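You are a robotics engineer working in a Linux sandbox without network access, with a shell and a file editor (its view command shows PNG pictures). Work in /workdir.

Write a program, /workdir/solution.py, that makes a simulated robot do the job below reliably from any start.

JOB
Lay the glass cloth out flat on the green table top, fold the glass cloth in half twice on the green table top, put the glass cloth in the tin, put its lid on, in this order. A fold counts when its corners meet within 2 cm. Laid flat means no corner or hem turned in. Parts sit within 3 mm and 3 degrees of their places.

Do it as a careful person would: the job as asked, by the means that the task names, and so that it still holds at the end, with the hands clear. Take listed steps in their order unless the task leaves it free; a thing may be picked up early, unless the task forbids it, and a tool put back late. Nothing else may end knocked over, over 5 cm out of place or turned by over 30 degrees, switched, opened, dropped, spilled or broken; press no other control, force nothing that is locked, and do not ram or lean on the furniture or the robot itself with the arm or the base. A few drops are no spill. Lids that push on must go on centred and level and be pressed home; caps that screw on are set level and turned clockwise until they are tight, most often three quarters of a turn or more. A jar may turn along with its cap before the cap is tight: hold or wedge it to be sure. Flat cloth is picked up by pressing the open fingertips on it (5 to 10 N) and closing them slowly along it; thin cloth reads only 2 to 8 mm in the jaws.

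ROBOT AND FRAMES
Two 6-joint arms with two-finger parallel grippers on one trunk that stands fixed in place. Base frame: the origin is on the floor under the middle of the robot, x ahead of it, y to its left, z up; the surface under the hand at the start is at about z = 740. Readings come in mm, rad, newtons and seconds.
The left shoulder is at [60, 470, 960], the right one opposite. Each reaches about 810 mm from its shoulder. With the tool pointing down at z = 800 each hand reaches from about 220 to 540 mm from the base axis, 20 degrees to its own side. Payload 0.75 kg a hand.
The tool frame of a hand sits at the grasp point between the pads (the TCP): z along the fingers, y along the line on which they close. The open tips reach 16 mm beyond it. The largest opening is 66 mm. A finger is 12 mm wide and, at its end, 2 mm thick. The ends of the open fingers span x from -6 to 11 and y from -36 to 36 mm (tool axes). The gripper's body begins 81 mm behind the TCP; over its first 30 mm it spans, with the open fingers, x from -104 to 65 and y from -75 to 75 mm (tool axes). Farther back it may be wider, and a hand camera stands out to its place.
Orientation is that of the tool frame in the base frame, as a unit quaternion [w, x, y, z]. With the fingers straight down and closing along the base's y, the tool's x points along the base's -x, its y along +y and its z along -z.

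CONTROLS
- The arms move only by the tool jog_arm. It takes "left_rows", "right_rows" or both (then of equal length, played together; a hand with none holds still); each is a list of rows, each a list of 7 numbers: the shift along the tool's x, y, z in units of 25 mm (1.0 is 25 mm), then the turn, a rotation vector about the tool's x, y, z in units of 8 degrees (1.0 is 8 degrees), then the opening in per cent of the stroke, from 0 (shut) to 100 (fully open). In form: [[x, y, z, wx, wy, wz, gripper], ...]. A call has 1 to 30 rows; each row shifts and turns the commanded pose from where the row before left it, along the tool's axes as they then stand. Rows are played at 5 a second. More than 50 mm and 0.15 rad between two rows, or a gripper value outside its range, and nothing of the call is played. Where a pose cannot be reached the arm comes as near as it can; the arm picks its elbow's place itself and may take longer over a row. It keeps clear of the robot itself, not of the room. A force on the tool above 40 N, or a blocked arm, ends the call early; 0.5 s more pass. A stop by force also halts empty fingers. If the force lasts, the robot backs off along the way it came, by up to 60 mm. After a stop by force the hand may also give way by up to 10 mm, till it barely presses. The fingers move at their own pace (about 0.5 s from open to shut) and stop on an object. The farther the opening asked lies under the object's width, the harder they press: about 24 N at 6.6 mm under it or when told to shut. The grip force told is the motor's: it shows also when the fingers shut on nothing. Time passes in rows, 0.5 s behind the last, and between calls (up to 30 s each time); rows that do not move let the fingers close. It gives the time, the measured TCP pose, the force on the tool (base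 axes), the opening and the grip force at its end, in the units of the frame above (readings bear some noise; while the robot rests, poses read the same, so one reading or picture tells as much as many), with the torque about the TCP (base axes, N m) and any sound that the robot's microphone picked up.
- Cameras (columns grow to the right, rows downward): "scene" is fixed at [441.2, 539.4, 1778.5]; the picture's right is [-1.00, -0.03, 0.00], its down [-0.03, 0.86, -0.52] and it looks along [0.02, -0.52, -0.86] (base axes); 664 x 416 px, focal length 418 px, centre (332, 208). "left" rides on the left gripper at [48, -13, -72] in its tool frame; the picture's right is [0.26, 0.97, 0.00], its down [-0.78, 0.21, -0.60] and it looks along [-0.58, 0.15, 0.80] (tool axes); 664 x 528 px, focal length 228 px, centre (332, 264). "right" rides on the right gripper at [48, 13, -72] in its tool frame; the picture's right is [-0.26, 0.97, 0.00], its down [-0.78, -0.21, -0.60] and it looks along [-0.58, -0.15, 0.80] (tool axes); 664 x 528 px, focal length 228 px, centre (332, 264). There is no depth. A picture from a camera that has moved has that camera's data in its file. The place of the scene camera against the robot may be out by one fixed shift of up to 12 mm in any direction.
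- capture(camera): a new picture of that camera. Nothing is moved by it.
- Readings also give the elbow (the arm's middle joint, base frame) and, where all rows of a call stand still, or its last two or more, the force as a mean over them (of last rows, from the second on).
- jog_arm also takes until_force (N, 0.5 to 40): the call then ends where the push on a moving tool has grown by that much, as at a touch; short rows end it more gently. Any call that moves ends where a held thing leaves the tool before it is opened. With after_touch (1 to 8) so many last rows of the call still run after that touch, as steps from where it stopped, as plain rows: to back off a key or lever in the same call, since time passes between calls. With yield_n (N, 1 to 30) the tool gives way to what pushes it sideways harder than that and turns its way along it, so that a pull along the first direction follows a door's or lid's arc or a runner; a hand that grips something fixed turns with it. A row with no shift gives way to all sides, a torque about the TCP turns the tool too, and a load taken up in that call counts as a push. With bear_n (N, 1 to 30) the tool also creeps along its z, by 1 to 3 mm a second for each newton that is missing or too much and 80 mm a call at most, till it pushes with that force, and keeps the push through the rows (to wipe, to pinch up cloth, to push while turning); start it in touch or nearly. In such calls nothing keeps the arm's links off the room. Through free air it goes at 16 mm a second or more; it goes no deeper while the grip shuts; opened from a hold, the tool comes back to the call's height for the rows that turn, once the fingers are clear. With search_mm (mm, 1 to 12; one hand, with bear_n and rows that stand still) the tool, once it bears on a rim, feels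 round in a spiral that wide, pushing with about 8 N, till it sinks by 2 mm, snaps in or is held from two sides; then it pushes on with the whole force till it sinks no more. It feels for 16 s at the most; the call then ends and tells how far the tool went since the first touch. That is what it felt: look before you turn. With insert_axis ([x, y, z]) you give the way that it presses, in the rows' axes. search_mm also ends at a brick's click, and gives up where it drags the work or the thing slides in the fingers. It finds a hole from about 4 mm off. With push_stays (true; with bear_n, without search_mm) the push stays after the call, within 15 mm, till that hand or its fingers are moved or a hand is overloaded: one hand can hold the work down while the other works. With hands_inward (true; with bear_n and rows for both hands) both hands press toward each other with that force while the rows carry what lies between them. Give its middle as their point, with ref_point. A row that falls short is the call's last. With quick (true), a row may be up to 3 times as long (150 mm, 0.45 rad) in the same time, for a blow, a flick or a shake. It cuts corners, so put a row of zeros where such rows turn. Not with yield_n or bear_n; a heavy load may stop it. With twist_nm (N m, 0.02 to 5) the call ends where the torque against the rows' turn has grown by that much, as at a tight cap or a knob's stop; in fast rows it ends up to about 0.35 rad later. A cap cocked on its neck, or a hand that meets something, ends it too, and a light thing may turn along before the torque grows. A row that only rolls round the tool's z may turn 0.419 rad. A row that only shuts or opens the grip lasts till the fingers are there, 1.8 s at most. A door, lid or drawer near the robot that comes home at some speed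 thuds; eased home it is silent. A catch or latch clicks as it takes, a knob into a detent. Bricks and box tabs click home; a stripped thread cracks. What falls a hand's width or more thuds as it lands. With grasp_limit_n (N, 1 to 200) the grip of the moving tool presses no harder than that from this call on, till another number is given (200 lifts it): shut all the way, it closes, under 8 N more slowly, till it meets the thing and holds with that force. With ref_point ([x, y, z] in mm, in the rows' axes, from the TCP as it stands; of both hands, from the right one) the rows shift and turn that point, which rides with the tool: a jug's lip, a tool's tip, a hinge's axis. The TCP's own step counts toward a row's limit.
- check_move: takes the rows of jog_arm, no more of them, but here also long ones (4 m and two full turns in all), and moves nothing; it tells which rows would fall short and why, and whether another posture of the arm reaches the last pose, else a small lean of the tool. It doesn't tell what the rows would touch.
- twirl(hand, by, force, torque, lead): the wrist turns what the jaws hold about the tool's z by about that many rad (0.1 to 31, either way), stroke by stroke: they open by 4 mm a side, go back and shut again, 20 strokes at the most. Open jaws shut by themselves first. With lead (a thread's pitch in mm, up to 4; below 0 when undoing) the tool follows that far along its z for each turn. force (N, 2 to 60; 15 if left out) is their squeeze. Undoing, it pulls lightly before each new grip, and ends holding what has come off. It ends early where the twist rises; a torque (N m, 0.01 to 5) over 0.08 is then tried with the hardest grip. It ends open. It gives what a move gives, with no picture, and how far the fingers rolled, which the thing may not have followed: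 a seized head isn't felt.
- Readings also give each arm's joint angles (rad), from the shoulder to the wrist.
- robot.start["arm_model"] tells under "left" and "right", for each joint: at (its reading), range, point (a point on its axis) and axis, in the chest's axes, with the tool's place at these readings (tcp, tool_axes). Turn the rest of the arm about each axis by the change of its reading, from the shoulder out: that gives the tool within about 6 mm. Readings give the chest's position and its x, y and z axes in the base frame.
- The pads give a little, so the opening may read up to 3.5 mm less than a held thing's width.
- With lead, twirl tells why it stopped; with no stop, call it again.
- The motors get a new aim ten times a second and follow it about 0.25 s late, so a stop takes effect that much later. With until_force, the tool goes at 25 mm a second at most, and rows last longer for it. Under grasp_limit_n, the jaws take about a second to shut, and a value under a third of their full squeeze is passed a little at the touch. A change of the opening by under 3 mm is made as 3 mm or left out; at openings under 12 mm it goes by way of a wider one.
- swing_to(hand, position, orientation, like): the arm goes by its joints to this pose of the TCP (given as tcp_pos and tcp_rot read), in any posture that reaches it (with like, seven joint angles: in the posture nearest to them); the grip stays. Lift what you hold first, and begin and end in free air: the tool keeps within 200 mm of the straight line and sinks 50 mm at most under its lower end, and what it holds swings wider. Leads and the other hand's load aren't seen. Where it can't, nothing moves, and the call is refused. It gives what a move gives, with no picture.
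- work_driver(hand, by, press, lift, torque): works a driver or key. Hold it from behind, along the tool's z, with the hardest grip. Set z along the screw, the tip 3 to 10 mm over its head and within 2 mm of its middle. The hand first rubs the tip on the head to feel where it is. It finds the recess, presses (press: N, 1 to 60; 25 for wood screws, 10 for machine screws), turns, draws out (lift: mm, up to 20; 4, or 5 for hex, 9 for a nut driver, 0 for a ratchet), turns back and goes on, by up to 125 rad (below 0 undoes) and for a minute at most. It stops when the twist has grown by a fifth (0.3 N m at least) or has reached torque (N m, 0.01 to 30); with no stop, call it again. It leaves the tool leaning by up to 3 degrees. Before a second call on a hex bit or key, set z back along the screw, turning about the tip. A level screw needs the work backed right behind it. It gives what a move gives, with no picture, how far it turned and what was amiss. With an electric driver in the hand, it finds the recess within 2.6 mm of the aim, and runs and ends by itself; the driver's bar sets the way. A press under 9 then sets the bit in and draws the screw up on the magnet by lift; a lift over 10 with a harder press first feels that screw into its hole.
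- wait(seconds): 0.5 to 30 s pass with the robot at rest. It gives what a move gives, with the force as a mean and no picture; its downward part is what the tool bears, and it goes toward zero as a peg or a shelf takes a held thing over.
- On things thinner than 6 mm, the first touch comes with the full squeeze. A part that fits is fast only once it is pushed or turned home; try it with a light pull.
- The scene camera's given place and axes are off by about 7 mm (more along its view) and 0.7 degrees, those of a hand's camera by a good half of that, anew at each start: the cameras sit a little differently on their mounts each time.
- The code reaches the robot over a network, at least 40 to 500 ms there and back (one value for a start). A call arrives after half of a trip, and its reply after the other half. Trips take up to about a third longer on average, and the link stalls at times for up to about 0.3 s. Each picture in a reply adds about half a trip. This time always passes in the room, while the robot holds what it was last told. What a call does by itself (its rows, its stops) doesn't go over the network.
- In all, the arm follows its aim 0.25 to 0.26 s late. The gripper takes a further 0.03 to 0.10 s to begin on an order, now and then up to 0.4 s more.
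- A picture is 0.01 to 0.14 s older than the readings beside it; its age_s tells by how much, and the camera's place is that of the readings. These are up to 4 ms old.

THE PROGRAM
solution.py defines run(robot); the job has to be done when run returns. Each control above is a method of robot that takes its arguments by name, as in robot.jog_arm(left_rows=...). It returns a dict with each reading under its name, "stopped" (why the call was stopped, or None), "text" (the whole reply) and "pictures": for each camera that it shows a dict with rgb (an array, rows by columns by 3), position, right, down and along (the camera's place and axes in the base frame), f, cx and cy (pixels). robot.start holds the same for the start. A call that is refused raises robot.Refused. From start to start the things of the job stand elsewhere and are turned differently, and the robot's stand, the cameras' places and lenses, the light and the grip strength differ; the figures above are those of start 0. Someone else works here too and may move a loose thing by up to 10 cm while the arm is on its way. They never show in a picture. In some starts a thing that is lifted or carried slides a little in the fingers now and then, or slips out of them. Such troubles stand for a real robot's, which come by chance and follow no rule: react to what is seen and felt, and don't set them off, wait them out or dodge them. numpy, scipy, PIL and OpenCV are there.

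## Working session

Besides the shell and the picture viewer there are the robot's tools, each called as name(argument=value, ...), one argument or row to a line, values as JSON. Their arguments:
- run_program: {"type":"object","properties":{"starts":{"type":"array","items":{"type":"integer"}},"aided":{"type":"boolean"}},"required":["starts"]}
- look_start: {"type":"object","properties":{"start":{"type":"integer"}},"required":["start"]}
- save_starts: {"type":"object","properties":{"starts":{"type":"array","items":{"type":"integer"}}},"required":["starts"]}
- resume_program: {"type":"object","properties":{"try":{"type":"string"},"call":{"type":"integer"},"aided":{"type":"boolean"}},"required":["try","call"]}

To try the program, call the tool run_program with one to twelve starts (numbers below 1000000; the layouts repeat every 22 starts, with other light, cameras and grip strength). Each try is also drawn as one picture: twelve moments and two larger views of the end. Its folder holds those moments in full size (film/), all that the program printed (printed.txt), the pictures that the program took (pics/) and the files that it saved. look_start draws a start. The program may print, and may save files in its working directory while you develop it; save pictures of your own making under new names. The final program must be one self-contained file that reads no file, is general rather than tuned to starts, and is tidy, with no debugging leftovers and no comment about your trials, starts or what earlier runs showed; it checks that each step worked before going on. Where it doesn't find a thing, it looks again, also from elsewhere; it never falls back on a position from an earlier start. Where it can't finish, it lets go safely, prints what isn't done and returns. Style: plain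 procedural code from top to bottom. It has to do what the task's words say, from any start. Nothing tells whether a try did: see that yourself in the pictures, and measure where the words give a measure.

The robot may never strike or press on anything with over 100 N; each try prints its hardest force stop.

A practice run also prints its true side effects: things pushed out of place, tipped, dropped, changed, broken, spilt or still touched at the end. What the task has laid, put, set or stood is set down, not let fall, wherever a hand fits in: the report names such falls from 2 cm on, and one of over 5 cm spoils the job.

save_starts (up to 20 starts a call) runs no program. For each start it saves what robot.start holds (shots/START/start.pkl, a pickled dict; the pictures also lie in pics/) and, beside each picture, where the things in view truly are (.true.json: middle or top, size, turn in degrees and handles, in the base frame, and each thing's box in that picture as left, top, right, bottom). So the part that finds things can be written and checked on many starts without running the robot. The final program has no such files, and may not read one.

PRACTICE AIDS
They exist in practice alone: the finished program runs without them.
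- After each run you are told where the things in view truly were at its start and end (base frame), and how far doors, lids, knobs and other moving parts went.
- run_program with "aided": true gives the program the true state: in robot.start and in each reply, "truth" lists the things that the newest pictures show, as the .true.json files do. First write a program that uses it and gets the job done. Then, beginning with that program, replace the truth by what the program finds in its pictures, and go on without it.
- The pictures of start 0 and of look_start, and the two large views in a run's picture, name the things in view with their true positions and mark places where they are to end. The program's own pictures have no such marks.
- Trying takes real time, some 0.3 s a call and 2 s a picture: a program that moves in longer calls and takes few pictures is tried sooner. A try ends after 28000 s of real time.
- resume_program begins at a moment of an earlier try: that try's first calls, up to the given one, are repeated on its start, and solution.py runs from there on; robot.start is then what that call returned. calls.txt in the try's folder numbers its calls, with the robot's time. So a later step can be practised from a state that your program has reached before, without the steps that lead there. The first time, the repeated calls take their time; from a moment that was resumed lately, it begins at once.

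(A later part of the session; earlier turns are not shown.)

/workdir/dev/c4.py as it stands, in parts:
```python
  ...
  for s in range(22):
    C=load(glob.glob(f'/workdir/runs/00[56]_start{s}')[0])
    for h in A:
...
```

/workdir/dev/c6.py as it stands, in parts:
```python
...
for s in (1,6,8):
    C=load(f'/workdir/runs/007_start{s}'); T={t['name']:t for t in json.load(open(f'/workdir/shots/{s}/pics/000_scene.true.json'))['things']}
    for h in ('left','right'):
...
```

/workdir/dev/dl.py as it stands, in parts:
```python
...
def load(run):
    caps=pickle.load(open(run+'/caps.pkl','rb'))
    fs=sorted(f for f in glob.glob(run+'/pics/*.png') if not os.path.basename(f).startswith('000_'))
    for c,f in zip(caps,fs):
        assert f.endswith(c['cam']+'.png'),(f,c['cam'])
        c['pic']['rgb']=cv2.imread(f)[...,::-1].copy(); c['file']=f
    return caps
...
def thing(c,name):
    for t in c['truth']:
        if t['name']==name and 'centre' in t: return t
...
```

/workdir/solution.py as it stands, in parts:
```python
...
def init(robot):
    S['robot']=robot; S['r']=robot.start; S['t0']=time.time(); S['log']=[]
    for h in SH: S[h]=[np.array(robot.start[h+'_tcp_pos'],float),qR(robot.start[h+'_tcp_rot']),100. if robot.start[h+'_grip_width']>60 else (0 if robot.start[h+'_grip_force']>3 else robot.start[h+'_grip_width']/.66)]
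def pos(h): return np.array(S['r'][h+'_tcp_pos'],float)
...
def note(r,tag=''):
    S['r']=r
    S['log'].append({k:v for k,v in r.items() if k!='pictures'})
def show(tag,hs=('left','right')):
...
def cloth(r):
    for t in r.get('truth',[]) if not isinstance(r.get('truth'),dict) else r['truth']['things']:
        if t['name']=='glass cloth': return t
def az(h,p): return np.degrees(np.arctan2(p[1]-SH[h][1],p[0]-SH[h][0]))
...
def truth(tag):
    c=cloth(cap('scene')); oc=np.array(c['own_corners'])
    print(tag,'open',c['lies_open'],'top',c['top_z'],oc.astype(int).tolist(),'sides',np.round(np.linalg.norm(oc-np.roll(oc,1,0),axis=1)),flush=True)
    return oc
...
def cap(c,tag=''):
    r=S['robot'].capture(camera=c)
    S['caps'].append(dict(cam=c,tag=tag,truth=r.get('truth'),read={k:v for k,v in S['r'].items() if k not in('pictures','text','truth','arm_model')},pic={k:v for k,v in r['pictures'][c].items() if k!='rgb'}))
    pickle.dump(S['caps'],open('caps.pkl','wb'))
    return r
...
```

```bash
cd /workdir; python3 - <<'E'
import pickle,json,numpy as np,sys,glob
sys.path.insert(0,'dev')
for s in range(14,22):
    C=pickle.load(open(glob.glob(f'runs/00[56]_start{s}')[0]+'/caps.pkl','rb'))
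    g={t['name']:t for t in C[2]['truth'] if 'centre' in t}
    print(s,'y0',g['tin']['centre'][1]+345,'lid',g['tin lid']['centre'][:2],'cl',g['glass cloth']['centre'][:2],np.round(C[2]['pic']['position']).astype(int).tolist())
print(C[0]['pic'].keys())
E
mkdir -p dev/parts
cat > dev/parts/p1.py <<'E'
"""Lay the glass cloth flat, fold it twice, put it in the tin and put the lid on.

Lengths are in mm and angles in degrees; places are in the base frame. The pose
of a hand is the point between its fingertips together with the tool's axes.
"""
import cv2
import numpy as np
from scipy.ndimage import gaussian_filter1d, map_coordinates
from scipy.optimize import least_squares
from scipy.spatial.transform import Rotation

HANDS = ("left", "right")
SIDE = {"left": 1.0, "right": -1.0}
OTHER = {"left": "right", "right": "left"}
UP = np.array([0.0, 0.0, 1.0])

# The arms and their grippers.
UPPER_ARM, FOREARM, WRIST_TO_TCP = 305.9, 300.0, 200.0
STROKE = 66.0
TIP = np.array([4.0, 0.0, 16.0])
GRIPPER_HULL = np.array([[x, s * y, z] for s in (1, -1) for x, y, z in (
    (70, 38, -58), (82, 38, -80), (50, 30, -58), (20, 75, -81), (-20, 75, -81),
    (-104, 25, -81), (18, 45, -40), (-18, 45, -40))], float)
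STAND_FRONT, STAND_TOP = 200.0, 835.0

# The things of the job.
TABLE = 740.0
CLOTH = 346.0
TIN_HALF, TIN_RIM = 112.7, 790.0
LID_HALF, LID_PLATE, KNOB_TOP, KNOB_WIDTH = 114.0, 751.0, 774.0, 24.0

state = {}


class Unfinished(Exception):
    """A step of the job cannot be done."""


# ---------------------------------------------------------------- geometry

def unit(v):
    return np.asarray(v, float) / (np.linalg.norm(v) + 1e-9)


def at(xy, z):
    return np.array([xy[0], xy[1], z], float)


def direction(angle):
    return np.array([np.cos(np.radians(angle)), np.sin(np.radians(angle))])


def bearing(v):
    return np.degrees(np.arctan2(v[1], v[0]))


def wrapped(angle, period=360.0):
    return (angle + period / 2) % period - period / 2


def about_z(angle):
    return Rotation.from_euler("z", angle, degrees=True).as_matrix()


def tool_axes(heading, tilt=0.0):
    """Fingers down, leaning by tilt toward heading and closing across it."""
    lean = Rotation.from_euler("ZY", [heading, -tilt], degrees=True).as_matrix()
    return lean @ np.diag([-1.0, 1.0, -1.0])


# ---------------------------------------------------------------- arm model

def azimuth(hand, place):
    return bearing(np.asarray(place)[:2] - state["shoulder"][hand][:2])


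def joint_lines(hand, tcp, axes):
    """Axis and a point on it for each of the six joints, from the shoulder out."""
    shoulder = state["shoulder"][hand]
    wrist = tcp - WRIST_TO_TCP * axes[:, 2]
    arm = wrist - shoulder
    out, span = unit(at(arm, 0)), np.linalg.norm(arm)
    cosine = (span ** 2 + UPPER_ARM ** 2 - FOREARM ** 2) / (2 * span * UPPER_ARM)
    rise = np.arctan2(arm[2], arm @ out) + np.arccos(min(cosine, 1.0))
    elbow = shoulder + UPPER_ARM * (np.cos(rise) * out + np.sin(rise) * UP)
    forearm, across = unit(wrist - elbow), np.cross(UP, out)
    return [(UP, shoulder), (across, shoulder), (across, elbow), (forearm, wrist),
            (unit(np.cross(forearm, axes[:, 2])), wrist), (axes[:, 2], wrist)]


def within_reach(hand, tip, axes, margin=0.0):
    lines = joint_lines(hand, tip - axes @ TIP, axes)
    (_, shoulder), (across, _), (_, elbow), (forearm, wrist), (bend, _), _ = lines
    return (np.linalg.norm(wrist - shoulder) < 586 - margin
            and elbow[2] > shoulder[2] + 60
            and -0.5 < forearm @ axes[:, 2] < 0.975 and bend @ across > 0.25)


def misalignment(lines, offsets):
    """Rigid motion of the tool that results from offsets of the joint readings."""
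    turn, shift = np.eye(3), np.zeros(3)
    for (axis, point), offset in list(zip(lines, offsets))[::-1]:
        step = cv2.Rodrigues(np.radians(offset) * axis)[0]
        turn, shift = step @ turn, step @ (shift - point) + point
    return turn, shift


def read_pose(hand):
    w, x, y, z = state["readings"][hand + "_tcp_rot"]
    return (np.array(state["readings"][hand + "_tcp_pos"], float),
            Rotation.from_quat([x, y, z, w]).as_matrix())


def corrected(hand, tcp, axes):
    turn, shift = misalignment(joint_lines(hand, tcp, axes), state["offsets"][hand])
    return turn @ (tcp + axes @ TIP) + shift, turn @ axes


def pose_of(hand):
    """Where the fingertips truly are."""
    return corrected(hand, *read_pose(hand))


def aim_of(hand):
    """Where the fingertips were last sent."""
    return corrected(hand, *state["aim"][hand])


def as_read(hand, tip, axes):
    """The readings at which the fingertips truly have this pose."""
    tcp, read = tip - axes @ TIP, axes
    for _ in range(4):
        turn, shift = misalignment(joint_lines(hand, tcp, read), state["offsets"][hand])
        tcp, read = turn.T @ (tip - axes @ TIP - shift), turn.T @ axes
    return tcp, read


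def clear_of_things(tip, axes):
    """Whether the gripper's body stays off the table, the stand and the tin."""
    body = tip + (GRIPPER_HULL - TIP) @ axes.T
    if body[:, 2].min() < TABLE + 14:
        return False
    if np.any((body[:, 0] < STAND_FRONT) & (body[:, 2] < STAND_TOP)):
        return False
    if "tin" not in state:
        return True
    body = np.vstack([body, tip, tip - 40 * axes[:, 2]])
    over_tin = square_distance(body[:, :2], state["tin"]) < TIN_HALF + 12
    return not np.any(over_tin & (body[:, 2] < TIN_RIM + 8))


def square_distance(points, place):
    """Half the side of the square about place (x, y, yaw) on which each point lies."""
    return np.abs((points - place[:2]) @ about_z(place[2])[:2, :2]).max(axis=-1)


def least_tilt(hand, tip, heading, low=0, high=45, margin=0.0):
    """The most upright tilt with which the hand gets there, or None."""
    for tilt in range(low, high + 1, 3):
        axes = tool_axes(heading, tilt)
        if within_reach(hand, tip, axes, margin):
            return tilt if clear_of_things(tip, axes) else None
    return None


# ---------------------------------------------------------------- moving

def grip_width(hand):
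    return state["readings"][hand + "_grip_width"]


def follow(paths, speed=240.0, rest=0):
    """Take hands through their waypoints (tip, axes, opening); None keeps a value.

    The hands' paths have equally many waypoints and are played together.
    Returns False if the motion was stopped early.
    """
    rows = {hand: [] for hand in paths}
    for waypoints in zip(*paths.values()):
        legs, count = {}, 1
        for hand, (tip, axes, opening) in zip(paths, waypoints):
            last_tip, last_axes = aim_of(hand)
            goal = as_read(hand, last_tip if tip is None else np.asarray(tip, float),
                           last_axes if axes is None else axes)
            start = state["aim"][hand]
            shift = goal[0] - start[0]
            turn = Rotation.from_matrix(start[1].T @ goal[1]).as_rotvec()
            count = max(count, int(np.linalg.norm(shift) / (speed / 5)) + 1,
                        int(np.degrees(np.linalg.norm(turn)) / 8.4) + 1)
            legs[hand] = (start[1], shift, turn)
            state["aim"][hand] = goal
            if opening is not None:
                state["opening"][hand] = min(100.0, 100.0 * opening / STROKE)
        for hand, (axes, shift, turn) in legs.items():
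            for _ in range(count):
                row = [*(axes.T @ shift / count / 25), *(np.degrees(turn) / count / 8)]
                rows[hand].append([float(v) for v in row + [state["opening"][hand]]])
                axes = axes @ cv2.Rodrigues(turn / count)[0]
    for hand in rows:
        rows[hand] += [[0.0] * 6 + [float(state["opening"][hand])]] * rest
    for first in range(0, len(next(iter(rows.values()))), 30):
        batch = {hand + "_rows": rows[hand][first:first + 30] for hand in rows}
        state["readings"] = state["robot"].jog_arm(**batch)
        if state["readings"]["stopped"]:
            break
    arrived = not state["readings"]["stopped"]
    for hand in paths:
        if not arrived or np.linalg.norm(read_pose(hand)[0] - state["aim"][hand][0]) > 45:
            note("LOST", hand, state["readings"]["stopped"], read_pose(hand)[0], state["aim"][hand][0], state["readings"]["text"][:300])  #D
            state["aim"][hand] = read_pose(hand)
            arrived = False
    trace(paths)  #D
    return arrived


def move(goals, speed=240.0, rest=0):
    return follow({hand: [goal] for hand, goal in goals.items()}, speed, rest)


def set_grip(hands, opening):
    return move({hand: (None, None, opening) for hand in hands}, rest=2)


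def home_in(goals, tolerance=1.5, tries=3):
    """Bring resting fingertips over their goals (x, y), which friction holds them off."""
    for _ in range(tries):
        misses = {hand: at(goal[:2] - pose_of(hand)[0][:2], 0) for hand, goal in goals.items()}
        steps = {hand: (aim_of(hand)[0] + miss, None, None) for hand, miss in misses.items()
                 if np.linalg.norm(miss) > tolerance}
        if not steps or not move(steps, speed=100):
            break


def travel(goals, height=880.0):
    """Go to poses (tip, axes, opening) by way of a height that clears everything."""
    paths = {}
    for hand, (tip, axes, opening) in goals.items():
        here, here_axes = aim_of(hand)
        far = np.linalg.norm(tip[:2] - here[:2]) > 60
        rise, over = (at(p, max(p[2], height)) if far else p for p in (here, tip))
        paths[hand] = [(rise, here_axes, None), (over, axes, opening), (tip, axes, opening)]
    return follow(paths)


def park(hands):
    """Take hands back over the stand, out of the scene camera's view of the table."""
    return travel({hand: (np.array([150.0, SIDE[hand] * 200, 930.0]),
                          tool_axes(-SIDE[hand] * 70), STROKE) for hand in hands}, height=920.0)

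E
cat > dev/parts/p2.py <<'E'

# ---------------------------------------------------------------- pictures

def colour_classes(shot):
    """Sort the pixels into green table, blue tinware and white or red cloth."""
    smooth = cv2.GaussianBlur(shot["rgb"].astype(np.float32), (0, 0), 0.7)
    log = np.log(smooth + 6)
    green = log[..., 1] - (log[..., 0] + log[..., 2]) / 2
    blue = log[..., 2] - log[..., 0]
    table = (green > 0.14) & (smooth[..., 1] > 70)
    if shot["camera"] not in state["table colour"] or table.mean() > 0.2:
        state["table colour"][shot["camera"]] = [
            np.median(channel[table]) for channel in (green, blue, smooth[..., 1])]
    green0, blue0, light = state["table colour"][shot["camera"]]
    shot["smooth"], shot["light"] = smooth, light
    shot["green"] = (green > green0 - 0.11) & (smooth[..., 1] > 0.25 * light)
    shot["blue"] = ~shot["green"] & (blue > blue0 + 0.14) & (smooth[..., 2] > 0.25 * light)
    shot["white"] = ~shot["green"] & (blue < blue0 + 0.06) & (smooth.max(axis=2) > 0.55 * light)


def prepare(camera, picture):
    shot = {"camera": camera, "rgb": picture["rgb"], "f": picture["f"],
            "centre": np.array([picture["cx"], picture["cy"]], float),
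            "position": np.array(picture["position"], float),
            "axes": np.array([picture[k] for k in ("right", "down", "along")], float).T}
    colour_classes(shot)
    if camera in HANDS:
        shot["tcp"], shot["tool"] = read_pose(camera)
        shot["lines"] = joint_lines(camera, shot["tcp"], shot["tool"])
        if grip_width(camera) > 60:
            measure_mount(shot)
    return shot


def snap(camera):
    reply = state["robot"].capture(camera=camera)
    record(camera, reply)  #D
    return prepare(camera, reply["pictures"][camera])


def camera_pose(shot):
    """The calibrated place and axes of the camera that took the picture."""
    camera = shot["camera"]
    offsets = state["offsets"][camera]
    if camera == "scene":
        turn = cv2.Rodrigues(np.radians(offsets[3:]))[0]
        return shot["position"] + offsets[:3], turn @ shot["axes"]
    turn, shift = misalignment(shot["lines"], offsets)
    position = shot["position"] + shot["tool"] @ state["mount"][camera]
    return turn @ position + shift, turn @ shot["axes"]


def project(shot, points, camera=None):
    position, axes = camera or camera_pose(shot)
    seen = (points - position) @ axes
    return seen[..., :2] / np.maximum(seen[..., 2:], 1.0) * shot["f"] + shot["centre"]


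def on_plane(shot, pixels, z):
    """Where the rays through these pixels meet the level plane at height z."""
    position, axes = camera_pose(shot)
    flat = (np.atleast_2d(pixels) - shot["centre"]) / shot["f"]
    rays = np.c_[flat, np.ones(len(flat))] @ axes.T
    return position[:2] + rays[:, :2] * (z - position[2]) / np.minimum(rays[:, 2:], -0.05)


def measure_mount(shot):
    """Learn how the camera sits on its hand from the open fingertips in the picture."""
    hand = shot["camera"]
    half = grip_width(hand) / 2 + 0.5
    tips = shot["tcp"] + np.array([[8.6, half, 16.7], [8.6, -half, 16.7]]) @ shot["tool"].T

    def seen_with(mount):
        return project(shot, tips, (shot["position"] + shot["tool"] @ mount, shot["axes"]))

    nominal, found = seen_with(np.zeros(3)), []
    for pixel, opposite in zip(nominal, nominal[::-1]):
        left, top = (pixel - 32).astype(int)
        window = shot["smooth"][top:top + 65, left:left + 65].max(axis=2)
        dark, bright = np.percentile(window, [6, 65])
        if dark > 0.6 * bright:
            return
        rows, cols = np.nonzero(largest_blob(window < (dark + bright) / 2))
        end = np.argmax(0.6 * np.sign(opposite[0] - pixel[0]) * cols - rows)
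        if min(cols[end], rows[end], 64 - cols[end]) < 3:
            return
        found.append([left + cols[end] + 0.5, top + rows[end] + 0.5])
    fit = least_squares(lambda mount: (seen_with(mount) - found).ravel(), np.zeros(3))
    if np.abs(fit.fun).max() < 2 and np.linalg.norm(fit.x) < 14:
        state["mounts seen"][hand].append(fit.x)
        state["mount"][hand] = np.median(state["mounts seen"][hand], axis=0)


def largest_blob(mask):
    count, labels, stats, _ = cv2.connectedComponentsWithStats(mask.astype(np.uint8))
    return labels == 1 + np.argmax(stats[1:, 4]) if count > 1 else mask


def outlines(mask):
    found, _ = cv2.findContours(mask.astype(np.uint8), cv2.RETR_EXTERNAL, cv2.CHAIN_APPROX_NONE)
    return sorted((c[:, 0] for c in found), key=cv2.contourArea, reverse=True)


def viewpoint(hand, target, distance, heading=None, low=0):
    """A pose from which the hand's camera sees the target clear of the fingers."""
    headings = [azimuth(hand, target)] if heading is None else [heading, azimuth(hand, target)]
    for heading in headings:
        for tilt in range(low, 66, 3):
            axes = tool_axes(heading, tilt)
            lens = target - distance * axes @ unit([-0.085, 0.0, 1.0])
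            tip = lens + axes @ (TIP - [48.0, 0.0, -72.0])
            if within_reach(hand, tip, axes):
                return tip, axes, STROKE
    raise Unfinished("a place is too far off to look at")


# ---------------------------------------------------------------- tin and lid

def solid(kind, place, lift=0.0):
    """Corners of the tin or of the lid's plate, standing at place (x, y, yaw)."""
    if kind == "tin":
        quarter, levels = [(TIN_HALF - 4.5, TIN_HALF), (TIN_HALF, TIN_HALF - 4.5)], (TABLE, TIN_RIM)
    else:
        quarter, levels = [(LID_HALF, LID_HALF)], (LID_PLATE - 2, LID_PLATE + 0.5)
    corners = np.array([[sx * x, sy * y, z + lift] for x, y in quarter
                        for sx in (1, -1) for sy in (1, -1) for z in levels])
    return corners @ about_z(place[2]).T + at(place, 0)


def hull_distance(corners, pixels):
    """Signed distance of each pixel from the convex outline of the corners."""
    hull = corners[cv2.convexHull(corners.astype(np.float32), returnPoints=False)[:, 0]]
    sides = np.roll(hull, -1, axis=0) - hull
    normals = np.c_[sides[:, 1], -sides[:, 0]] / np.linalg.norm(sides, axis=1)[:, None]
    return (pixels @ normals.T - (normals * hull).sum(axis=1)).max(axis=1)


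def blue_edge(shot, outline):
    """The parts of a blue blob's outline that border on the table, to a fraction of a pixel."""
    along = np.roll(outline, -4, axis=0) - np.roll(outline, 4, axis=0)
    normals = np.c_[-along[:, 1], along[:, 0]] / (np.linalg.norm(along, axis=1)[:, None] + 1e-9)
    probes = outline[:, None] + np.arange(-3, 4.1, 0.5)[:, None] * normals[:, None]
    rows, cols = probes[..., 1], probes[..., 0]
    blueness = shot["smooth"][..., 2] - shot["smooth"][..., 1]
    profile = map_coordinates(blueness, [rows, cols], order=1, mode="nearest")
    inner, outer = profile[:, :2].mean(axis=1), profile[:, -2:].mean(axis=1)
    on_table = map_coordinates(shot["green"].astype(np.uint8), [rows[:, -1], cols[:, -1]], order=0)
    share = np.clip((profile - outer[:, None]) / (inner - outer + 1e-6)[:, None], 0, 1)
    edge = outline + (share.sum(axis=1) * 0.5 - 3.25)[:, None] * normals + 0.5
    return edge[(on_table > 0) & (inner - outer > 15)]


def find(shot, kind, near=None):
    """Fit the tin or the lid to the picture. Returns (place, edge pixels) or None."""
    top = TIN_RIM if kind == "tin" else LID_PLATE
    blobs = [c for c in outlines(shot["blue"]) if cv2.contourArea(c) > 150]
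    edges = np.vstack([np.zeros((0, 2))] + [blue_edge(shot, c) for c in blobs])
    best = None
    for blob in blobs[:4]:
        spread = on_plane(shot, blob, top).astype(np.float32)
        middle, size, yaw = cv2.minAreaRect(spread)
        starts = [np.array([*middle, yaw])] if 120 < max(size) < 400 else []
        if near is not None and np.median(square_distance(spread, near)) < 170:
            starts.append(np.array(near, float))
        for place in starts:
            for reach in (190, 165):
                edge = edges[square_distance(on_plane(shot, edges, top), place) < reach]
                if len(edge) < 60:
                    break
                edge = edge[::len(edge) // 150 + 1]
                fit = least_squares(lambda p: hull_distance(project(shot, solid(kind, p)), edge),
                                    place, loss="soft_l1", f_scale=0.5)
                place = fit.x
            else:
                scale = np.linalg.norm(camera_pose(shot)[0] - at(place, top)) / shot["f"]
                misfit = np.percentile(np.abs(fit.fun), 70) * scale
                sure = np.linalg.svd(fit.jac, compute_uv=False)[-1] * scale > 0.7
                close = near is None or np.linalg.norm(place[:2] - near[:2]) < 150
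                if sure and close and misfit < 9 and (best is None or misfit < best[0]):
                    best = (misfit, place, edge[np.abs(fit.fun) * scale < 3 * misfit + 3])
    note("find", shot["camera"], kind, best and best[:2], best and len(best[2]))  #D
    return best and best[1:]


def calibrate():
    """Fit the scene camera's pose and the joints' offsets to all sightings of tin and lid.

    A sighting is a thing at rest with its edges in pictures from several cameras.
    """
    sightings, cameras = state["sightings"], ("scene",) + HANDS
    spread = np.array([7, 7, 8, 0.45, 0.45, 0.45] + [1.5, 0.6, 0.6, 3.5, 2.5, 4.0] * 2)
    working = {}
    for hand in HANDS:
        tcp = at(state["shoulder"][hand][:2] + 500 * direction(-SIDE[hand] * 40), TABLE + 20)
        working[hand] = tcp, joint_lines(hand, tcp, tool_axes(0))

    def misfits(values):
        state["offsets"].update(zip(cameras, values[:18].reshape(3, 6)))
        terms = [0.3 * values[:18] / spread]
        for hand, (tcp, lines) in working.items():
            turn, shift = misalignment(lines, state["offsets"][hand])
            terms.append(0.3 * (turn @ tcp + shift - tcp) / 4.0)
        for sighting, place in zip(sightings, values[18:].reshape(-1, 3)):
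            sighting["place"] = place
            for shot, edge in sighting["views"]:
                error = hull_distance(project(shot, solid(sighting["kind"], place)), edge)
                terms.append(error / (1 + error ** 2) ** 0.25 * np.sqrt(25 / len(edge)))
        return np.concatenate(terms)

    first = np.concatenate([state["offsets"][c] for c in cameras] + [s["place"] for s in sightings])
    fit = least_squares(misfits, first, max_nfev=25)
    misfits(fit.x)
    note("calibrated", state["offsets"], state["mount"], [s["place"] for s in sightings], fit.cost)  #D


def find_table(shot):
    """The green top's extent: least and greatest x and y."""
    green = cv2.morphologyEx(shot["green"].astype(np.uint8), cv2.MORPH_OPEN, np.ones((5, 5)))
    rim = on_plane(shot, outlines(green)[0] + 0.5, TABLE)
    return np.percentile(rim, [3, 97], axis=0)

E
cat > dev/dbg.py <<'E'

# ---- debugging only
import pickle as _pk, time as _tm, os as _os
_D={'caps':[],'t0':_tm.time(),'truth':{},'log':None}
def _fmt(x):
    if isinstance(x,np.ndarray): return '['+' '.join(_fmt(v) for v in x)+']'
    if isinstance(x,(float,np.floating)): return '%.1f'%x if abs(x)>=3 else '%.2f'%x
    if isinstance(x,(list,tuple)): return '('+' '.join(_fmt(v) for v in x)+')'
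    if isinstance(x,dict): return ' '.join('%s=%s'%(k,_fmt(v)) for k,v in x.items())
    return str(x)
def note(*a):
    if _D['log'] is None: _D['log']=open(_os.environ.get('DLOG','log.txt'),'a')
    _D['log'].write('%5.1f '%state.get('readings',{}).get('time',0)+' '.join(_fmt(x) for x in a)+'\n'); _D['log'].flush()
def trace(hands):
    r=state['readings']; _D['calls']=_D.get('calls',0)+1
    for h in hands:
        p,R=pose_of(h); a=aim_of(h)[0]
        note('  .',h[0],p,'lag',p-a,'hd %.0f tl %.0f'%(bearing(-R[:,0]),np.degrees(np.arccos(-R[2,2]))),'F',np.array(r[h+'_force']),'g',r[h+'_grip_width'],'w%.0f'%(_tm.time()-_D['t0']))
def record(camera,reply):
    for t in reply.get('truth') or []:
        if 'centre' in t: _D['truth'][t['name']]=t
    _D['caps'].append(dict(cam=camera,truth=reply.get('truth'),read={k:v for k,v in state['readings'].items() if k not in('pictures','text','truth','arm_model')},pic={k:v for k,v in reply['pictures'][camera].items() if k!='rgb'},
       cal=dict(offsets={k:v.copy() for k,v in state['offsets'].items()},mount=dict(state['mount']),tin=state.get('tin'),top=state.get('top'))))
    _pk.dump(_D['caps'],open('caps.pkl','wb'))
def true_cloth(tag,fresh=False):
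    if fresh: record('scene',state['robot'].capture(camera='scene'))
    c=_D['truth'].get('glass cloth')
    if c: note('TRUE',tag,'open',c['lies_open'],'top',c['top_z'],np.array(c['own_corners']).astype(int).tolist())
    return c and np.array(c['own_corners'])
def true_thing(name):
    t=_D['truth'].get(name)
    if t: note('TRUE',name,t['centre'],t['yaw'],'tilt',t['tilt'])
def draw(tag,view,marks=(),lines=()):
    im=view['rgb'].copy(); im[~view['known']]//=2
    def px(p): return tuple(int(round(v)) for v in ((np.array(p[:2])-view['origin'])/view['cell']))
    if view.get('outline') is not None:
        for p in view['outline']: 
            u=px(p)
            if 0<=u[1]<im.shape[0] and 0<=u[0]<im.shape[1]: im[u[1],u[0]]=(255,255,0)
    for m in marks: cv2.circle(im,px(m),3,(255,0,255),1)
    for a,b in lines: cv2.line(im,px(a),px(b),(0,0,255),1)
    c=_D['truth'].get('glass cloth')
    im=cv2.resize(im,(330,330),interpolation=cv2.INTER_AREA if im.shape[0]>330 else cv2.INTER_LINEAR); k=330/view['rgb'].shape[0]
    im=np.ascontiguousarray(im.transpose(1,0,2)[::-1,::-1])
    if c:
        for i,p in enumerate(c['own_corners']):
            u=px(p); u=(int(330-u[1]*k),int(330-u[0]*k)); cv2.drawMarker(im,u,(0,0,0),cv2.MARKER_CROSS,7); cv2.putText(im,str(i),(u[0]+3,u[1]-3),0,.4,(0,0,0))
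    _D['n']=_D.get('n',0)+1
    cv2.imwrite('%s%03d_%s.png'%(_os.environ.get('DPRE','d'),_D['n'],tag),im[...,::-1])
def dump_state(tag):
    _pk.dump({k:v for k,v in state.items() if k not in('robot','sightings','readings')},open('state_%s.pkl'%tag,'wb')); note('STATE',tag)
def start_no():
    return int(_os.getcwd().split('start')[-1].split('_')[0])
E
cat > dev/build.sh <<'E'
#!/bin/bash
# build.sh [final|extra.py]
cd /workdir
if [ "$1" = final ]; then cat dev/parts/p*.py | grep -v '#D$' > solution.py
else cat dev/parts/p*.py dev/dbg.py $1 > solution.py; fi
cp solution.py dev/sol.py; python3 -c "import ast;ast.parse(open('solution.py').read())"
E
chmod +x dev/build.sh
```

```text
14 y0 -135.0 lid [520.0, 188.0] cl [545.0, -139.0] [646, -1059, 1489]
15 y0 -35.0 lid [415.0, 269.0] cl [473.0, -95.0] [763, -953, 1441]
16 y0 165.0 lid [415.0, 484.0] cl [533.0, 161.0] [504, -1049, 1695]
17 y0 -35.0 lid [539.0, 259.0] cl [521.0, -28.0] [772, -800, 1642]
18 y0 -135.0 lid [549.0, 180.0] cl [486.0, -184.0] [529, -1028, 1551]
19 y0 -35.0 lid [403.0, 229.0] cl [464.0, -87.0] [746, 877, 1459]
20 y0 -35.0 lid [552.0, 276.0] cl [479.0, -55.0] [615, -1377, 2165]
21 y0 -35.0 lid [403.0, 272.0] cl [526.0, -5.0] [720, 582, 1784]
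dict_keys(['position', 'right', 'down', 'along', 'f', 'cx', 'cy', 'age_s'])
```

```bash
cd /workdir; cat > dev/parts/p3.py <<'E'

# ---------------------------------------------------------------- seeing the cloth

def table_view(shots, centre, half, cell, z=TABLE + 2):
    """A plan of the table about centre, each cell from the picture that sees it best.

    It holds the cloth's outline in steps of 1 mm, counter-clockwise, and for each
    point of it whether bare table is seen beside it.
    """
    steps = np.arange(-half, half + cell / 2, cell)
    grid = np.dstack(np.meshgrid(centre[0] + steps, centre[1] + steps, [z]))
    best, share = np.zeros((2,) + grid.shape[:2])
    picture = np.zeros(grid.shape, np.uint8)  #D
    for shot in shots:
        pixels = (project(shot, grid) - 0.5).astype(np.float32)
        known = cv2.morphologyEx((shot["white"] | shot["green"]).astype(np.uint8),
                                 cv2.MORPH_OPEN, np.ones((3, 3)))
        white, green = (cv2.remap((shot[name] * known).astype(np.float32), pixels, None,
                                  cv2.INTER_LINEAR) for name in ("white", "green"))
        ray = camera_pose(shot)[0] - grid
        merit = (white + green > 0.8) * ray[..., 2] ** 2 / np.linalg.norm(ray, axis=2) ** 3
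        picture[(merit > best) | (best == 0)] = cv2.remap(shot["rgb"], pixels, None, cv2.INTER_LINEAR)[(merit > best) | (best == 0)]  #D
        share = np.where(merit > best, white / (white + green + 1e-6), share)
        best = np.maximum(best, merit)
    on_top = np.all((grid[..., :2] > state["top"][0] + 2) & (grid[..., :2] < state["top"][1] - 2), axis=2)
    view = {"origin": grid[0, 0, :2], "cell": cell, "known": (best > 0) & on_top, "outline": None}
    view["rgb"] = picture  #D
    cloth = (view["known"] & (share > 0.5)).astype(np.uint8)
    bare = (view["known"] & (share <= 0.5)).astype(np.uint8)
    size = 2 * int(1 + 4 / cell) + 1
    cloth = cv2.morphologyEx(cloth, cv2.MORPH_CLOSE, np.ones((size, size))) & (1 - bare)
    blobs = outlines(cv2.morphologyEx(cloth, cv2.MORPH_OPEN, np.ones((2, 2)), anchor=(0, 0))
                     | cv2.erode(cloth, np.ones((2, 2))) if False else cloth)
    if not blobs or cv2.contourArea(blobs[0]) * cell ** 2 < 400:
        return view
    ring = blobs[0][::-1]
    seen = cv2.dilate(bare, np.ones((5, 5)))[ring[:, 1], ring[:, 0]]
    ring = gaussian_filter1d(view["origin"] + cell * ring, 0.8, axis=0, mode="wrap")
    arc = np.r_[0, np.cumsum(np.linalg.norm(np.diff(ring, axis=0), axis=1))]
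    even = np.arange(0.0, arc[-1])
    view["outline"] = np.c_[np.interp(even, arc, ring[:, 0]), np.interp(even, arc, ring[:, 1])]
    view["seen"] = np.interp(even, arc, seen) > 0.5
    moments = cv2.moments(view["outline"].astype(np.float32))
    view["area"] = moments["m00"]
    view["centre"] = np.array([moments["m10"], moments["m01"]]) / moments["m00"]
    return view


def opening_angles(outline, span):
    """The inner angle at each point of an outline, between the points span mm either side."""
    ahead = np.roll(outline, -span, axis=0) - outline
    behind = np.roll(outline, span, axis=0) - outline
    angles = (bearing(behind.T) - bearing(ahead.T)) % 360
    return angles, bearing(ahead.T) + angles / 2


def corners_of(view, widest=150):
    """The pointed places of the cloth's outline."""
    outline = view["outline"]
    if outline is None:
        return []
    fine, _ = opening_angles(outline, 14)
    middle, inward = opening_angles(outline, 30)
    coarse, _ = opening_angles(outline, 60)
    pointed = (fine + middle) / 2
    corners = []
    for index in np.argsort(pointed):
        if pointed[index] > widest:
            break
        around = np.arange(index - 22, index + 23) % len(outline)
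        if pointed[index] <= pointed[around].min() and view["seen"][around[10:-10]].mean() > 0.8:
            corners.append({"place": outline[index], "inward": inward[index], "index": index,
                            "angles": np.array([fine[index], middle[index], coarse[index]])})
    return corners

E
python3 - <<'E'
import re
s=open('/workdir/dev/parts/p3.py').read()
s=s.replace('''outlines(cv2.morphologyEx(cloth, cv2.MORPH_OPEN, np.ones((2, 2)), anchor=(0, 0))
                     | cv2.erode(cloth, np.ones((2, 2))) if False else cloth)''','outlines(cloth)')
open('/workdir/dev/parts/p3.py','w').write(s)
E
cat > dev/off.py <<'E'
# offline helpers
import os,sys,glob,pickle
os.environ['DLOG']='/tmp/dlog.txt'; os.environ['DPRE']='/tmp/dd/d'
os.system('rm -rf /tmp/dd /tmp/dlog.txt; mkdir -p /tmp/dd')
sys.path.insert(0,'/workdir/dev')
import numpy as np, cv2, dl
import sol as P
np.set_printoptions(suppress=True,linewidth=200,precision=1)
def reset():
    P.state.clear()
    P.state.update({'shoulder':{'left':np.array([60.,470,960]),'right':np.array([60.,-470,960])},'offsets':{c:np.zeros(6) for c in('scene','left','right')},'mount':{h:np.zeros(3) for h in P.HANDS},'mounts seen':{h:[] for h in P.HANDS},'table colour':{},'sightings':[]})
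def shot(c,cal=False):
    P.state['readings']=c['read']
    s=P.prepare(c['cam'],c['pic'])
    if cal:
        P.state['offsets']=c['cal']['offsets']; P.state['mount']=dict(c['cal']['mount'])
        for k in('tin','top'):
            if c['cal'].get(k) is not None: P.state[k]=c['cal'][k]
    for t in c['truth'] or []:
        if 'centre' in t: P._D['truth'][t['name']]=t
    return s
def sheet(out,cols=6,sc=1.,pat='/tmp/dd/d*.png'):
    ims=[cv2.imread(f) for f in sorted(glob.glob(pat))]
    dl.grid([cv2.resize(i,None,fx=sc,fy=sc,interpolation=cv2.INTER_AREA)[...,::-1] for i in ims],cols,out)
E
cat > dev/t1.py <<'E'
from off import *
import time
for s in range(22):
    C=dl.load(glob.glob(f'/workdir/runs/00[56]_start{s}')[0]); reset()
    S=[shot(c) for c in C]; t0=time.time()
    out=[]
    for kind,i in(('tin',1),('lid',0)):
        a=P.find(S[2],kind); 
        if a is None: print(s,'no',kind); continue
        b=P.find(S[i],kind,a[0])
        if b is None: print(s,'no hand',kind); continue
        P.state['sightings'].append(dict(kind=kind,place=a[0],views=[(S[2],a[1]),(S[i],b[1])]))
    t1=time.time(); P.calibrate(); t2=time.time()
    for g in P.state['sightings']:
        t=dl.thing(C[2],'tin' if g['kind']=='tin' else 'tin lid'); tp=np.r_[t['centre'][:2],t['yaw']]
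        e=g['place']-tp; e[2]=P.wrapped(e[2],90); out.append(e)
        b=P.find(S[6 if g['kind']=='tin' else 3],g['kind'],g['place'])
        out.append(b[0]-g['place'] if b else np.zeros(3)+99); out[-1][2]=P.wrapped(out[-1][2],90)
    P.state['top']=P.find_table(S[2]); y0=dl.thing(C[2],'tin')['centre'][1]+345
    print(s,*out,(P.state['top']-[0,y0]).ravel().round(),'%.1f %.1f'%(t1-t0,t2-t1))
    v=P.table_view([S[2]],P.state['top'].mean(0),480,3.)
    i=4 if v['centre'][1]<0 else 5
    v=P.table_view([S[i]],v['centre'],170,1.5,748); cs=P.corners_of(v)
    P.draw('h',v,[c['place'] for c in cs],[(c['place'],c['place']+20*P.direction(c['inward'])) for c in cs])
    pickle.dump((v,P._D['truth']['glass cloth'],P.state['sightings'][0]['place']),open(f'/tmp/heap{s}.pkl','wb'))
sheet('heaps',6,.72)
E
dev/build.sh; cd dev; python3 t1.py
```

```text
0 [ 4.9 -4.   0.3] [0.7 0.7 0.1] [ 5.8  6.3 -0.3] [-0.1 -0.2  0. ] [ 215. -493.  939.  507.] 0.1 0.1
1 [ -0.8 -13.8   1.3] [-0.9  2.8  0.5] [1.8 5.5 0.7] [-0.7 -2.  -0.1] [ 212. -505.  939.  504.] 0.1 0.2
2 no hand tin
2 [0.  0.4 0.4] [-0.3 -0.1 -0. ] [ 209. -503.  933.  503.] 0.1 0.1
3 [-5.7  0.9 -0.1] [-0.2 -0.8 -0.3] [-0.4  1.3 -0.4] [ 0.4 -0.1  0.3] [ 203. -508.  941.  500.] 0.1 0.2
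4 no tin
4 [-1. -2.  0.] [ 1.1 -1.2 -0.1] [ 206. -508.  932.  500.] 0.0 0.1
5 no tin
5 no hand lid
5 [ 217. -527.  966.  500.] 0.0 0.0Traceback (most recent call last):
  File "/workdir/dev/t1.py", line 25, in <module>
    pickle.dump((v,P._D['truth']['glass cloth'],P.state['sightings'][0]['place']),open(f'/tmp/heap{s}.pkl','wb'))
                                                ~~~~~~~~~~~~~~~~~~~~^^^
IndexError: list index out of range
```

```bash
cd /workdir/dev; cat > t2.py <<'E'
from off import *
ims=[]
for s,i in ((1,2),(2,1),(4,2),(5,2),(5,0),(1,1)):
    C=dl.load(glob.glob(f'/workdir/runs/00[56]_start{s}')[0]); reset()
    S=shot(C[i]); im=S['rgb'].copy()[:416]
    for c in P.outlines(S['blue']):
        if cv2.contourArea(c)>150:
            for p in c: 
                if p[1]<416: im[p[1],p[0]]=(255,0,0)
            for p in P.blue_edge(S,c).astype(int): 
                if p[1]<416: im[p[1],p[0]]=(255,255,0)
    ims.append(im)
dl.grid(ims,2,'a')
E
python3 t2.py; cat /tmp/dlog.txt 2>/dev/null | head -0
```

```text
(no output)
```

View /workdir/view/a.png

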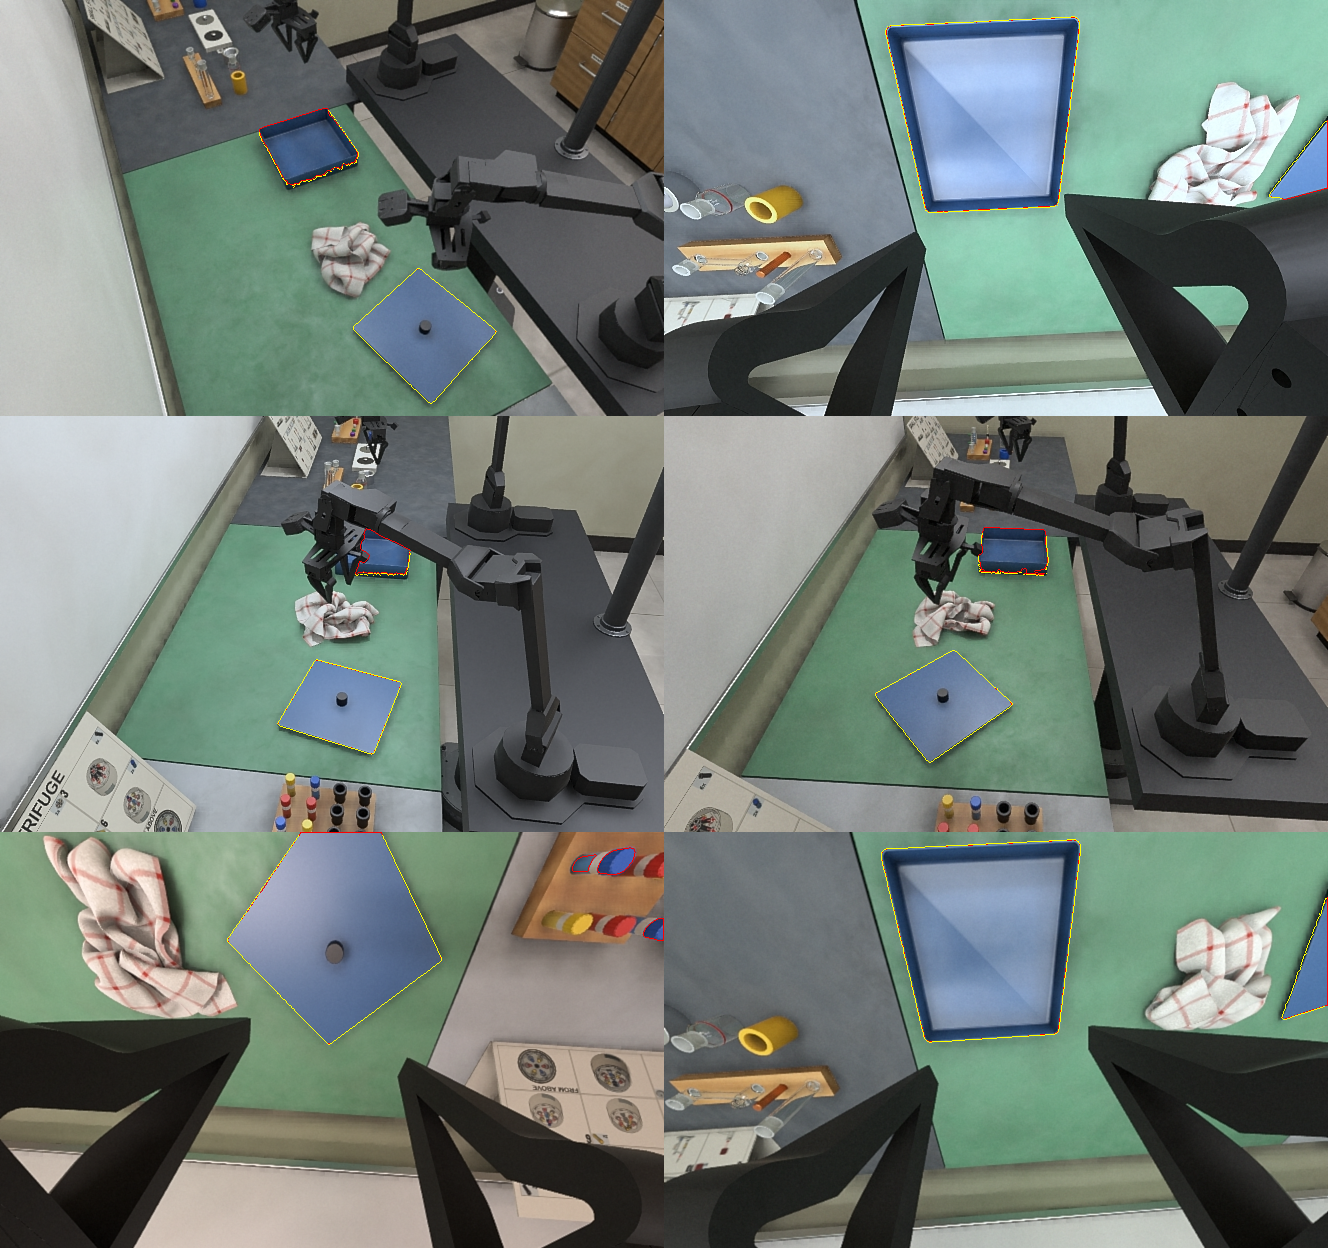

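```bash
cd /workdir; python3 - <<'E'
s=open('/workdir/dev/parts/p2.py').read()
s=s.replace('(smooth[..., 2] > 0.25 * light)','(smooth[..., 2] > 0.12 * light)').replace('misfit < 9','misfit < 18').replace('smooth[..., 1] > 0.25 * light','smooth[..., 1] > 0.2 * light')
open('/workdir/dev/parts/p2.py','w').write(s)
s=open('/workdir/dev/t1.py').read()
s=s.replace("a=P.find(S[2],kind); ","S2=shot(C[2]); a=P.find(S[2],kind); ")
open('/workdir/dev/t1.py','w').write(s)
E
dev/build.sh; cd dev; python3 t1.py; grep 'find' /tmp/dlog.txt | sed 's/\[.*\]//' | awk '{printf "%s%s%s%s ",substr($3,1,1),substr($4,1,1),$5,(NR%6?"":"\n")}'
```

```text
0 [ 4.9 -4.   0.3] [0.7 0.7 0.1] [ 5.8  6.3 -0.3] [-0.1 -0.2  0. ] [ 215. -493.  939.  507.] 0.1 0.1
1 [ -0.8 -13.8   1.3] [-0.9  2.8  0.5] [1.8 5.5 0.7] [-0.7 -2.  -0.1] [ 212. -505.  939.  504.] 0.1 0.2
2 no hand tin
2 [0.  0.4 0.4] [-0.3 -0.1 -0. ] [ 208. -503.  933.  503.] 0.1 0.1
3 [-5.7  0.9 -0.1] [-0.2 -0.8 -0.3] [-0.4  1.3 -0.4] [ 0.4 -0.1  0.3] [ 202. -508.  941.  500.] 0.1 0.2
4 no hand tin
4 [-1. -2.  0.] [ 1.1 -1.2 -0.1] [ 206. -508.  932.  500.] 0.1 0.1
5 no hand tin
5 [3.3 3.4 1. ] [ 0. -1. -0.] [ 212. -492.  941.  506.] 0.1 0.1
6 no hand tin
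6 [-3.2  6.1  0.5] [-0.   0.1  0.4] [ 208. -490.  928.  499.] 0.1 0.1
7 [-2.3  0.9 -0.3] [-1.1 -0.2 -0.2] [ 1.2 -1.  -0.8] [-0.9 -0.   0.1] [ 205. -510.  932.  494.] 0.1 0.2
8 [ -5.2 -19.8   0.4] [-1.8  4.3  0.7] [ 0.6 11.3  1.2] [ 0.7 -1.8 -0.7] [ 207. -498.  938.  511.] 0.1 0.3
9 no hand tin
9 [ 1.8  0.8 -0.2] [-0.4  0.5  0.1] [ 210. -501.  934.  503.] 0.1 0.1
10 [-8.7 -3.6  0.2] [1.4 1.2 0.2] [-4.  -2.8 -0.2] [-0.8 -0.5  0.2] [ 201. -510.  934.  496.] 0.1 0.1
11 [ -2.7 -12.4   0.9] [-1.5  1.   0.2] [ 0.5  8.  -0.1] [ 1.2 -1.6 -0.5] [ 209. -505.  938.  509.] 0.1 0.2
12 [  0.1 -22.9   1.2] [-0.8  5.1  0.6] [ 7.7 17.1 -0.1] [-4.1 -2.7 -0.1] [ 216. -496.  943.  517.] 0.1 0.2
13 [ -1.2 -23.7   0.8] [-2.   3.2  0.9] [ 5.7 14.  -0.1] [ 0.1 -4.2 -0.3] [ 214. -497.  942.  513.] 0.1 0.2
14 [-5.   4.8 -0.1] [-0.5  0.  -0.3] [-1.7  5.3  0.2] [-0.1 -1.5 -0.1] [ 204. -505.  939.  503.] 0.1 0.2
15 no hand tin
15 [-1.5 -2.4  0.4] [-0.2  0.3  0.4] [ 209. -504.  931.  499.] 0.1 0.1
16 [-3.7 -1.  -0.1] [-0.7 -0.6  0. ] [-4.   1.3  0.3] [ 2.1 -2.2 -0.2] [ 205. -510.  930.  503.] 0.1 0.3
17 [-4.3  4.  -0.1] [ 0.8  1.2 -0.1] [ 4.5  4.2 -0.5] [-2.6 -2.5 -0.4] [ 207. -505.  944.  502.] 0.1 0.1
18 no hand tin
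18 [ 4.3 -1.4  0. ] [ 1.8 -1.1  0. ] [ 217. -499.  937.  496.] 0.1 0.1
19 no hand lid
19 [ -3.1 -10.1   0.6] [-0.5  2.9  0.4] [ 192. -493.  946.  520.] 0.1 0.1
20 [-0.7  4.7 -0.8] [ 0.5  0.2 -0.2] [ 6.3  1.2 -0.1] [ 0.   3.3 -0. ] [ 208. -504.  938.  502.] 0.1 0.2
21 no hand lid
21 [-7.  -8.9  0.8] [-0.5  1.1  0.4] [ 203. -494.  938.  524.] 0.1 0.1
st(1.84 rt(0.85 sl(0.42 ll(1.35 rt(0.53 ll(0.48
 st(5.4 rt(0.67 sl(0.73 ll(1.31 rt(0.51 ll(0.17
 st(7.5 rtNone sl(0.90 ll(0.76 ll(0.36 st(8.0
 rt(1.24 sl(2.07 ll(0.39 rt(0.50 ll(0.25 st(11.8
 rtNone sl(1.42 ll(0.65 ll(0.14 st(12.8 rtNone
 sl(3.7 ll(1.54 ll(0.24 st(5.0 rtNone sl(0.34
 ll(1.69 ll(0.66 st(2.25 rt(0.42 sl(1.31 ll(0.50
 rt(0.31 ll(0.27 st(6.6 rt(0.41 sl(1.25 ll(1.31
 rt(0.42 ll(0.55 st(0.44 rtNone sl(0.56 ll(0.53
 ll(0.23 st(2.11 rt(0.66 sl(1.25 ll(1.69 rt(0.52
 ll(0.83 st(5.2 rt(0.41 sl(0.54 ll(1.20 rt(0.60
 ll(0.36 st(4.2 rt(0.99 sl(1.23 ll(1.47 rt(0.91
 ll(0.54 st(7.2 rt(1.78 sl(1.89 ll(0.64 rt(1.10
 ll(0.21 st(3.8 rt(1.30 sl(1.38 ll(0.55 rt(0.48
 ll(0.17 st(1.99 rtNone sl(3.8 ll(0.30 ll(1.01
 st(2.84 rt(1.10 sl(0.39 ll(1.43 rt(0.23 ll(0.31
 st(5.0 rt(2.13 sl(1.23 ll(0.47 rt(0.36 ll(1.22
 st(1.00 rtNone sl(0.65 ll(3.3 ll(0.18 st(6.3
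 rt(0.79 sl(3.8 llNone rt(0.31 st(3.4 rt(0.70
 sl(1.04 ll(1.20 rt(0.63 ll(0.15 st(6.3 rt(0.82
 sl(2.44 llNone rt(0.79 
```

```bash
cd /workdir; python3 - <<'E'
s=open('/workdir/dev/parts/p2.py').read()
s=s.replace('''                sure = np.linalg.svd(fit.jac, compute_uv=False)[-1] * scale > 0.7
''','''                local = (on_plane(shot, edge, top) - place[:2]) @ about_z(place[2])[:2, :2]
                sure = 0.1 < np.mean(np.abs(local[:, 0]) > np.abs(local[:, 1])) < 0.9
''')
open('/workdir/dev/parts/p2.py','w').write(s)
E
dev/build.sh; cd dev; cat > t3.py <<'E'
from off import *
import json
for s in (1,6,8):
  C=dl.load(f'/workdir/runs/007_start{s}'); T={t['name']:t for t in json.load(open(f'/workdir/shots/{s}/pics/000_scene.true.json'))['things']}
  print([(i,c['cam'][0],c['tag']) for i,c in enumerate(C) if i>13])
  for use in ([0,1],[0,1,8,9],[0,1,8,17],[0,1,14,17],list(range(len(C)))):
    reset(); S=[shot(c) for c in C]; G={}
    for k,n in(('tin','tin'),('lid','tin lid')):
        G[k]=dict(kind=k,place=np.r_[T[n]['centre'][:2],T[n]['yaw']],views=[]); G[k]['true']=G[k]['place'].copy()
    for i in use:
        if i>=len(C): continue
        g=G[C[i]['tag']]; b=P.find(S[i],g['kind'],g['true'])
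        if b: g['views'].append((S[i],b[1]))
    P.state['sightings']=list(G.values()); P.calibrate()
    E=[]
    for i,c in enumerate(C):
        g=G[c['tag']]; b=P.find(S[i],g['kind'],g['place']); E.append(np.linalg.norm((b[0]-g['place'])[:2]) if b else 99)
    print(s,len(use),*[g['place']-g['true'] for g in G.values()],np.array(E).round().astype(int))
E
python3 t3.py; python3 t1.py | grep -c no
```

```text
[(14, 'l', 'tin'), (15, 'l', 'tin'), (16, 'r', 'lid'), (17, 'r', 'lid'), (18, 'r', 'lid')]
1 2 [0.6 1.6 1.7] [-2.8 -4.3 -1.4] [ 0  0  1  2  2  1  1  2  3  4  6  4  1  1 11 10  2  2  6]
1 4 [10.4  2.1 -2.1] [-1.9 -2.7  0.1] [ 0  0  2  0  3  2  0  3  0  0  4  9  1  1 15 15 11 10 11]
1 4 [3.8 3.9 0.4] [0.8 1.6 0.7] [ 0  0  2  2  3  1  0  2  0  1  4  9  1  2 13 11  2  0 10]
1 4 [11.7 -0.4 -0.2] [-0.1  8.6  0.7] [ 0  0  3  0  1  2  2  3  4  9  4 15  1  2  1  9  3  0 14]
1 19 [1.7 2.5 0.9] [-2.1 -0.7  1.2] [ 1  1  1  2  1  1  1  2  0  4  1  1  0  1 11 11  0  1  2]
[(14, 'l', 'tin'), (15, 'l', 'tin'), (16, 'r', 'lid'), (17, 'r', 'lid'), (18, 'r', 'lid')]
6 2 [ 2.2 -6.3  3.7] [-4.7  5.  -0.6] [ 0  0  1  3  1  2  0  1  5  5  2  1  0  1  7  8 12 13  9]
6 4 [10.2 -4.1 -1.6] [-1.8  3.2 -0.3] [ 0  0  0  2  1  0  0  2  0  0  2  7  1  1 10 10 13 12 11]
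6 4 [ 2.1 -3.   0.1] [-3.7  2.2  0.5] [0 0 1 2 1 1 0 1 0 6 1 6 1 1 4 6 2 0 4]
6 4 [ 3.2 -2.9  0.3] [-0.6  1.7  0.5] [0 0 1 2 2 1 1 1 4 4 3 4 2 1 0 3 2 0 3]
6 19 [ 3.5  1.2 -0.2] [-2.3  5.   0. ] [1 0 1 1 0 1 0 1 1 2 0 1 0 0 2 1 1 1 1]
[(14, 'l', 'tin'), (15, 'l', 'tin'), (16, 'l', 'tin'), (17, 'r', 'lid'), (18, 'r', 'lid')]
8 2 [-0.4 -0.1  1.8] [-6.3 -4.6  4.6] [ 0  0  4  1  3  1  1  2 10  3  7  3  0  1 16 17 24  7  9]
8 4 [ 7.5  4.6 -4.2] [-10.1  -7.8  -1.3] [ 0  0  3  1  3  2  1  4  0  0  7 10  2  1 24 28 28 22 20]
8 4 [-2.7  1.2  0.1] [-6.5  2.2  0.7] [ 0  0  4  0  3  1  1  1  0  3  8  5  2  1 15  8  9  0  4]
8 4 [ 2.  -1.  -0.5] [-8.7  6.9  0.6] [ 0  0  1  1  3  3  2  1  5  8  7 11  1  2  1  3  9  0  8]
8 19 [-4.5  4.2 -0.2] [-11.7   3.7   0.3] [1 1 2 1 2 1 1 1 1 5 0 1 0 0 7 4 7 1 2]
9
```

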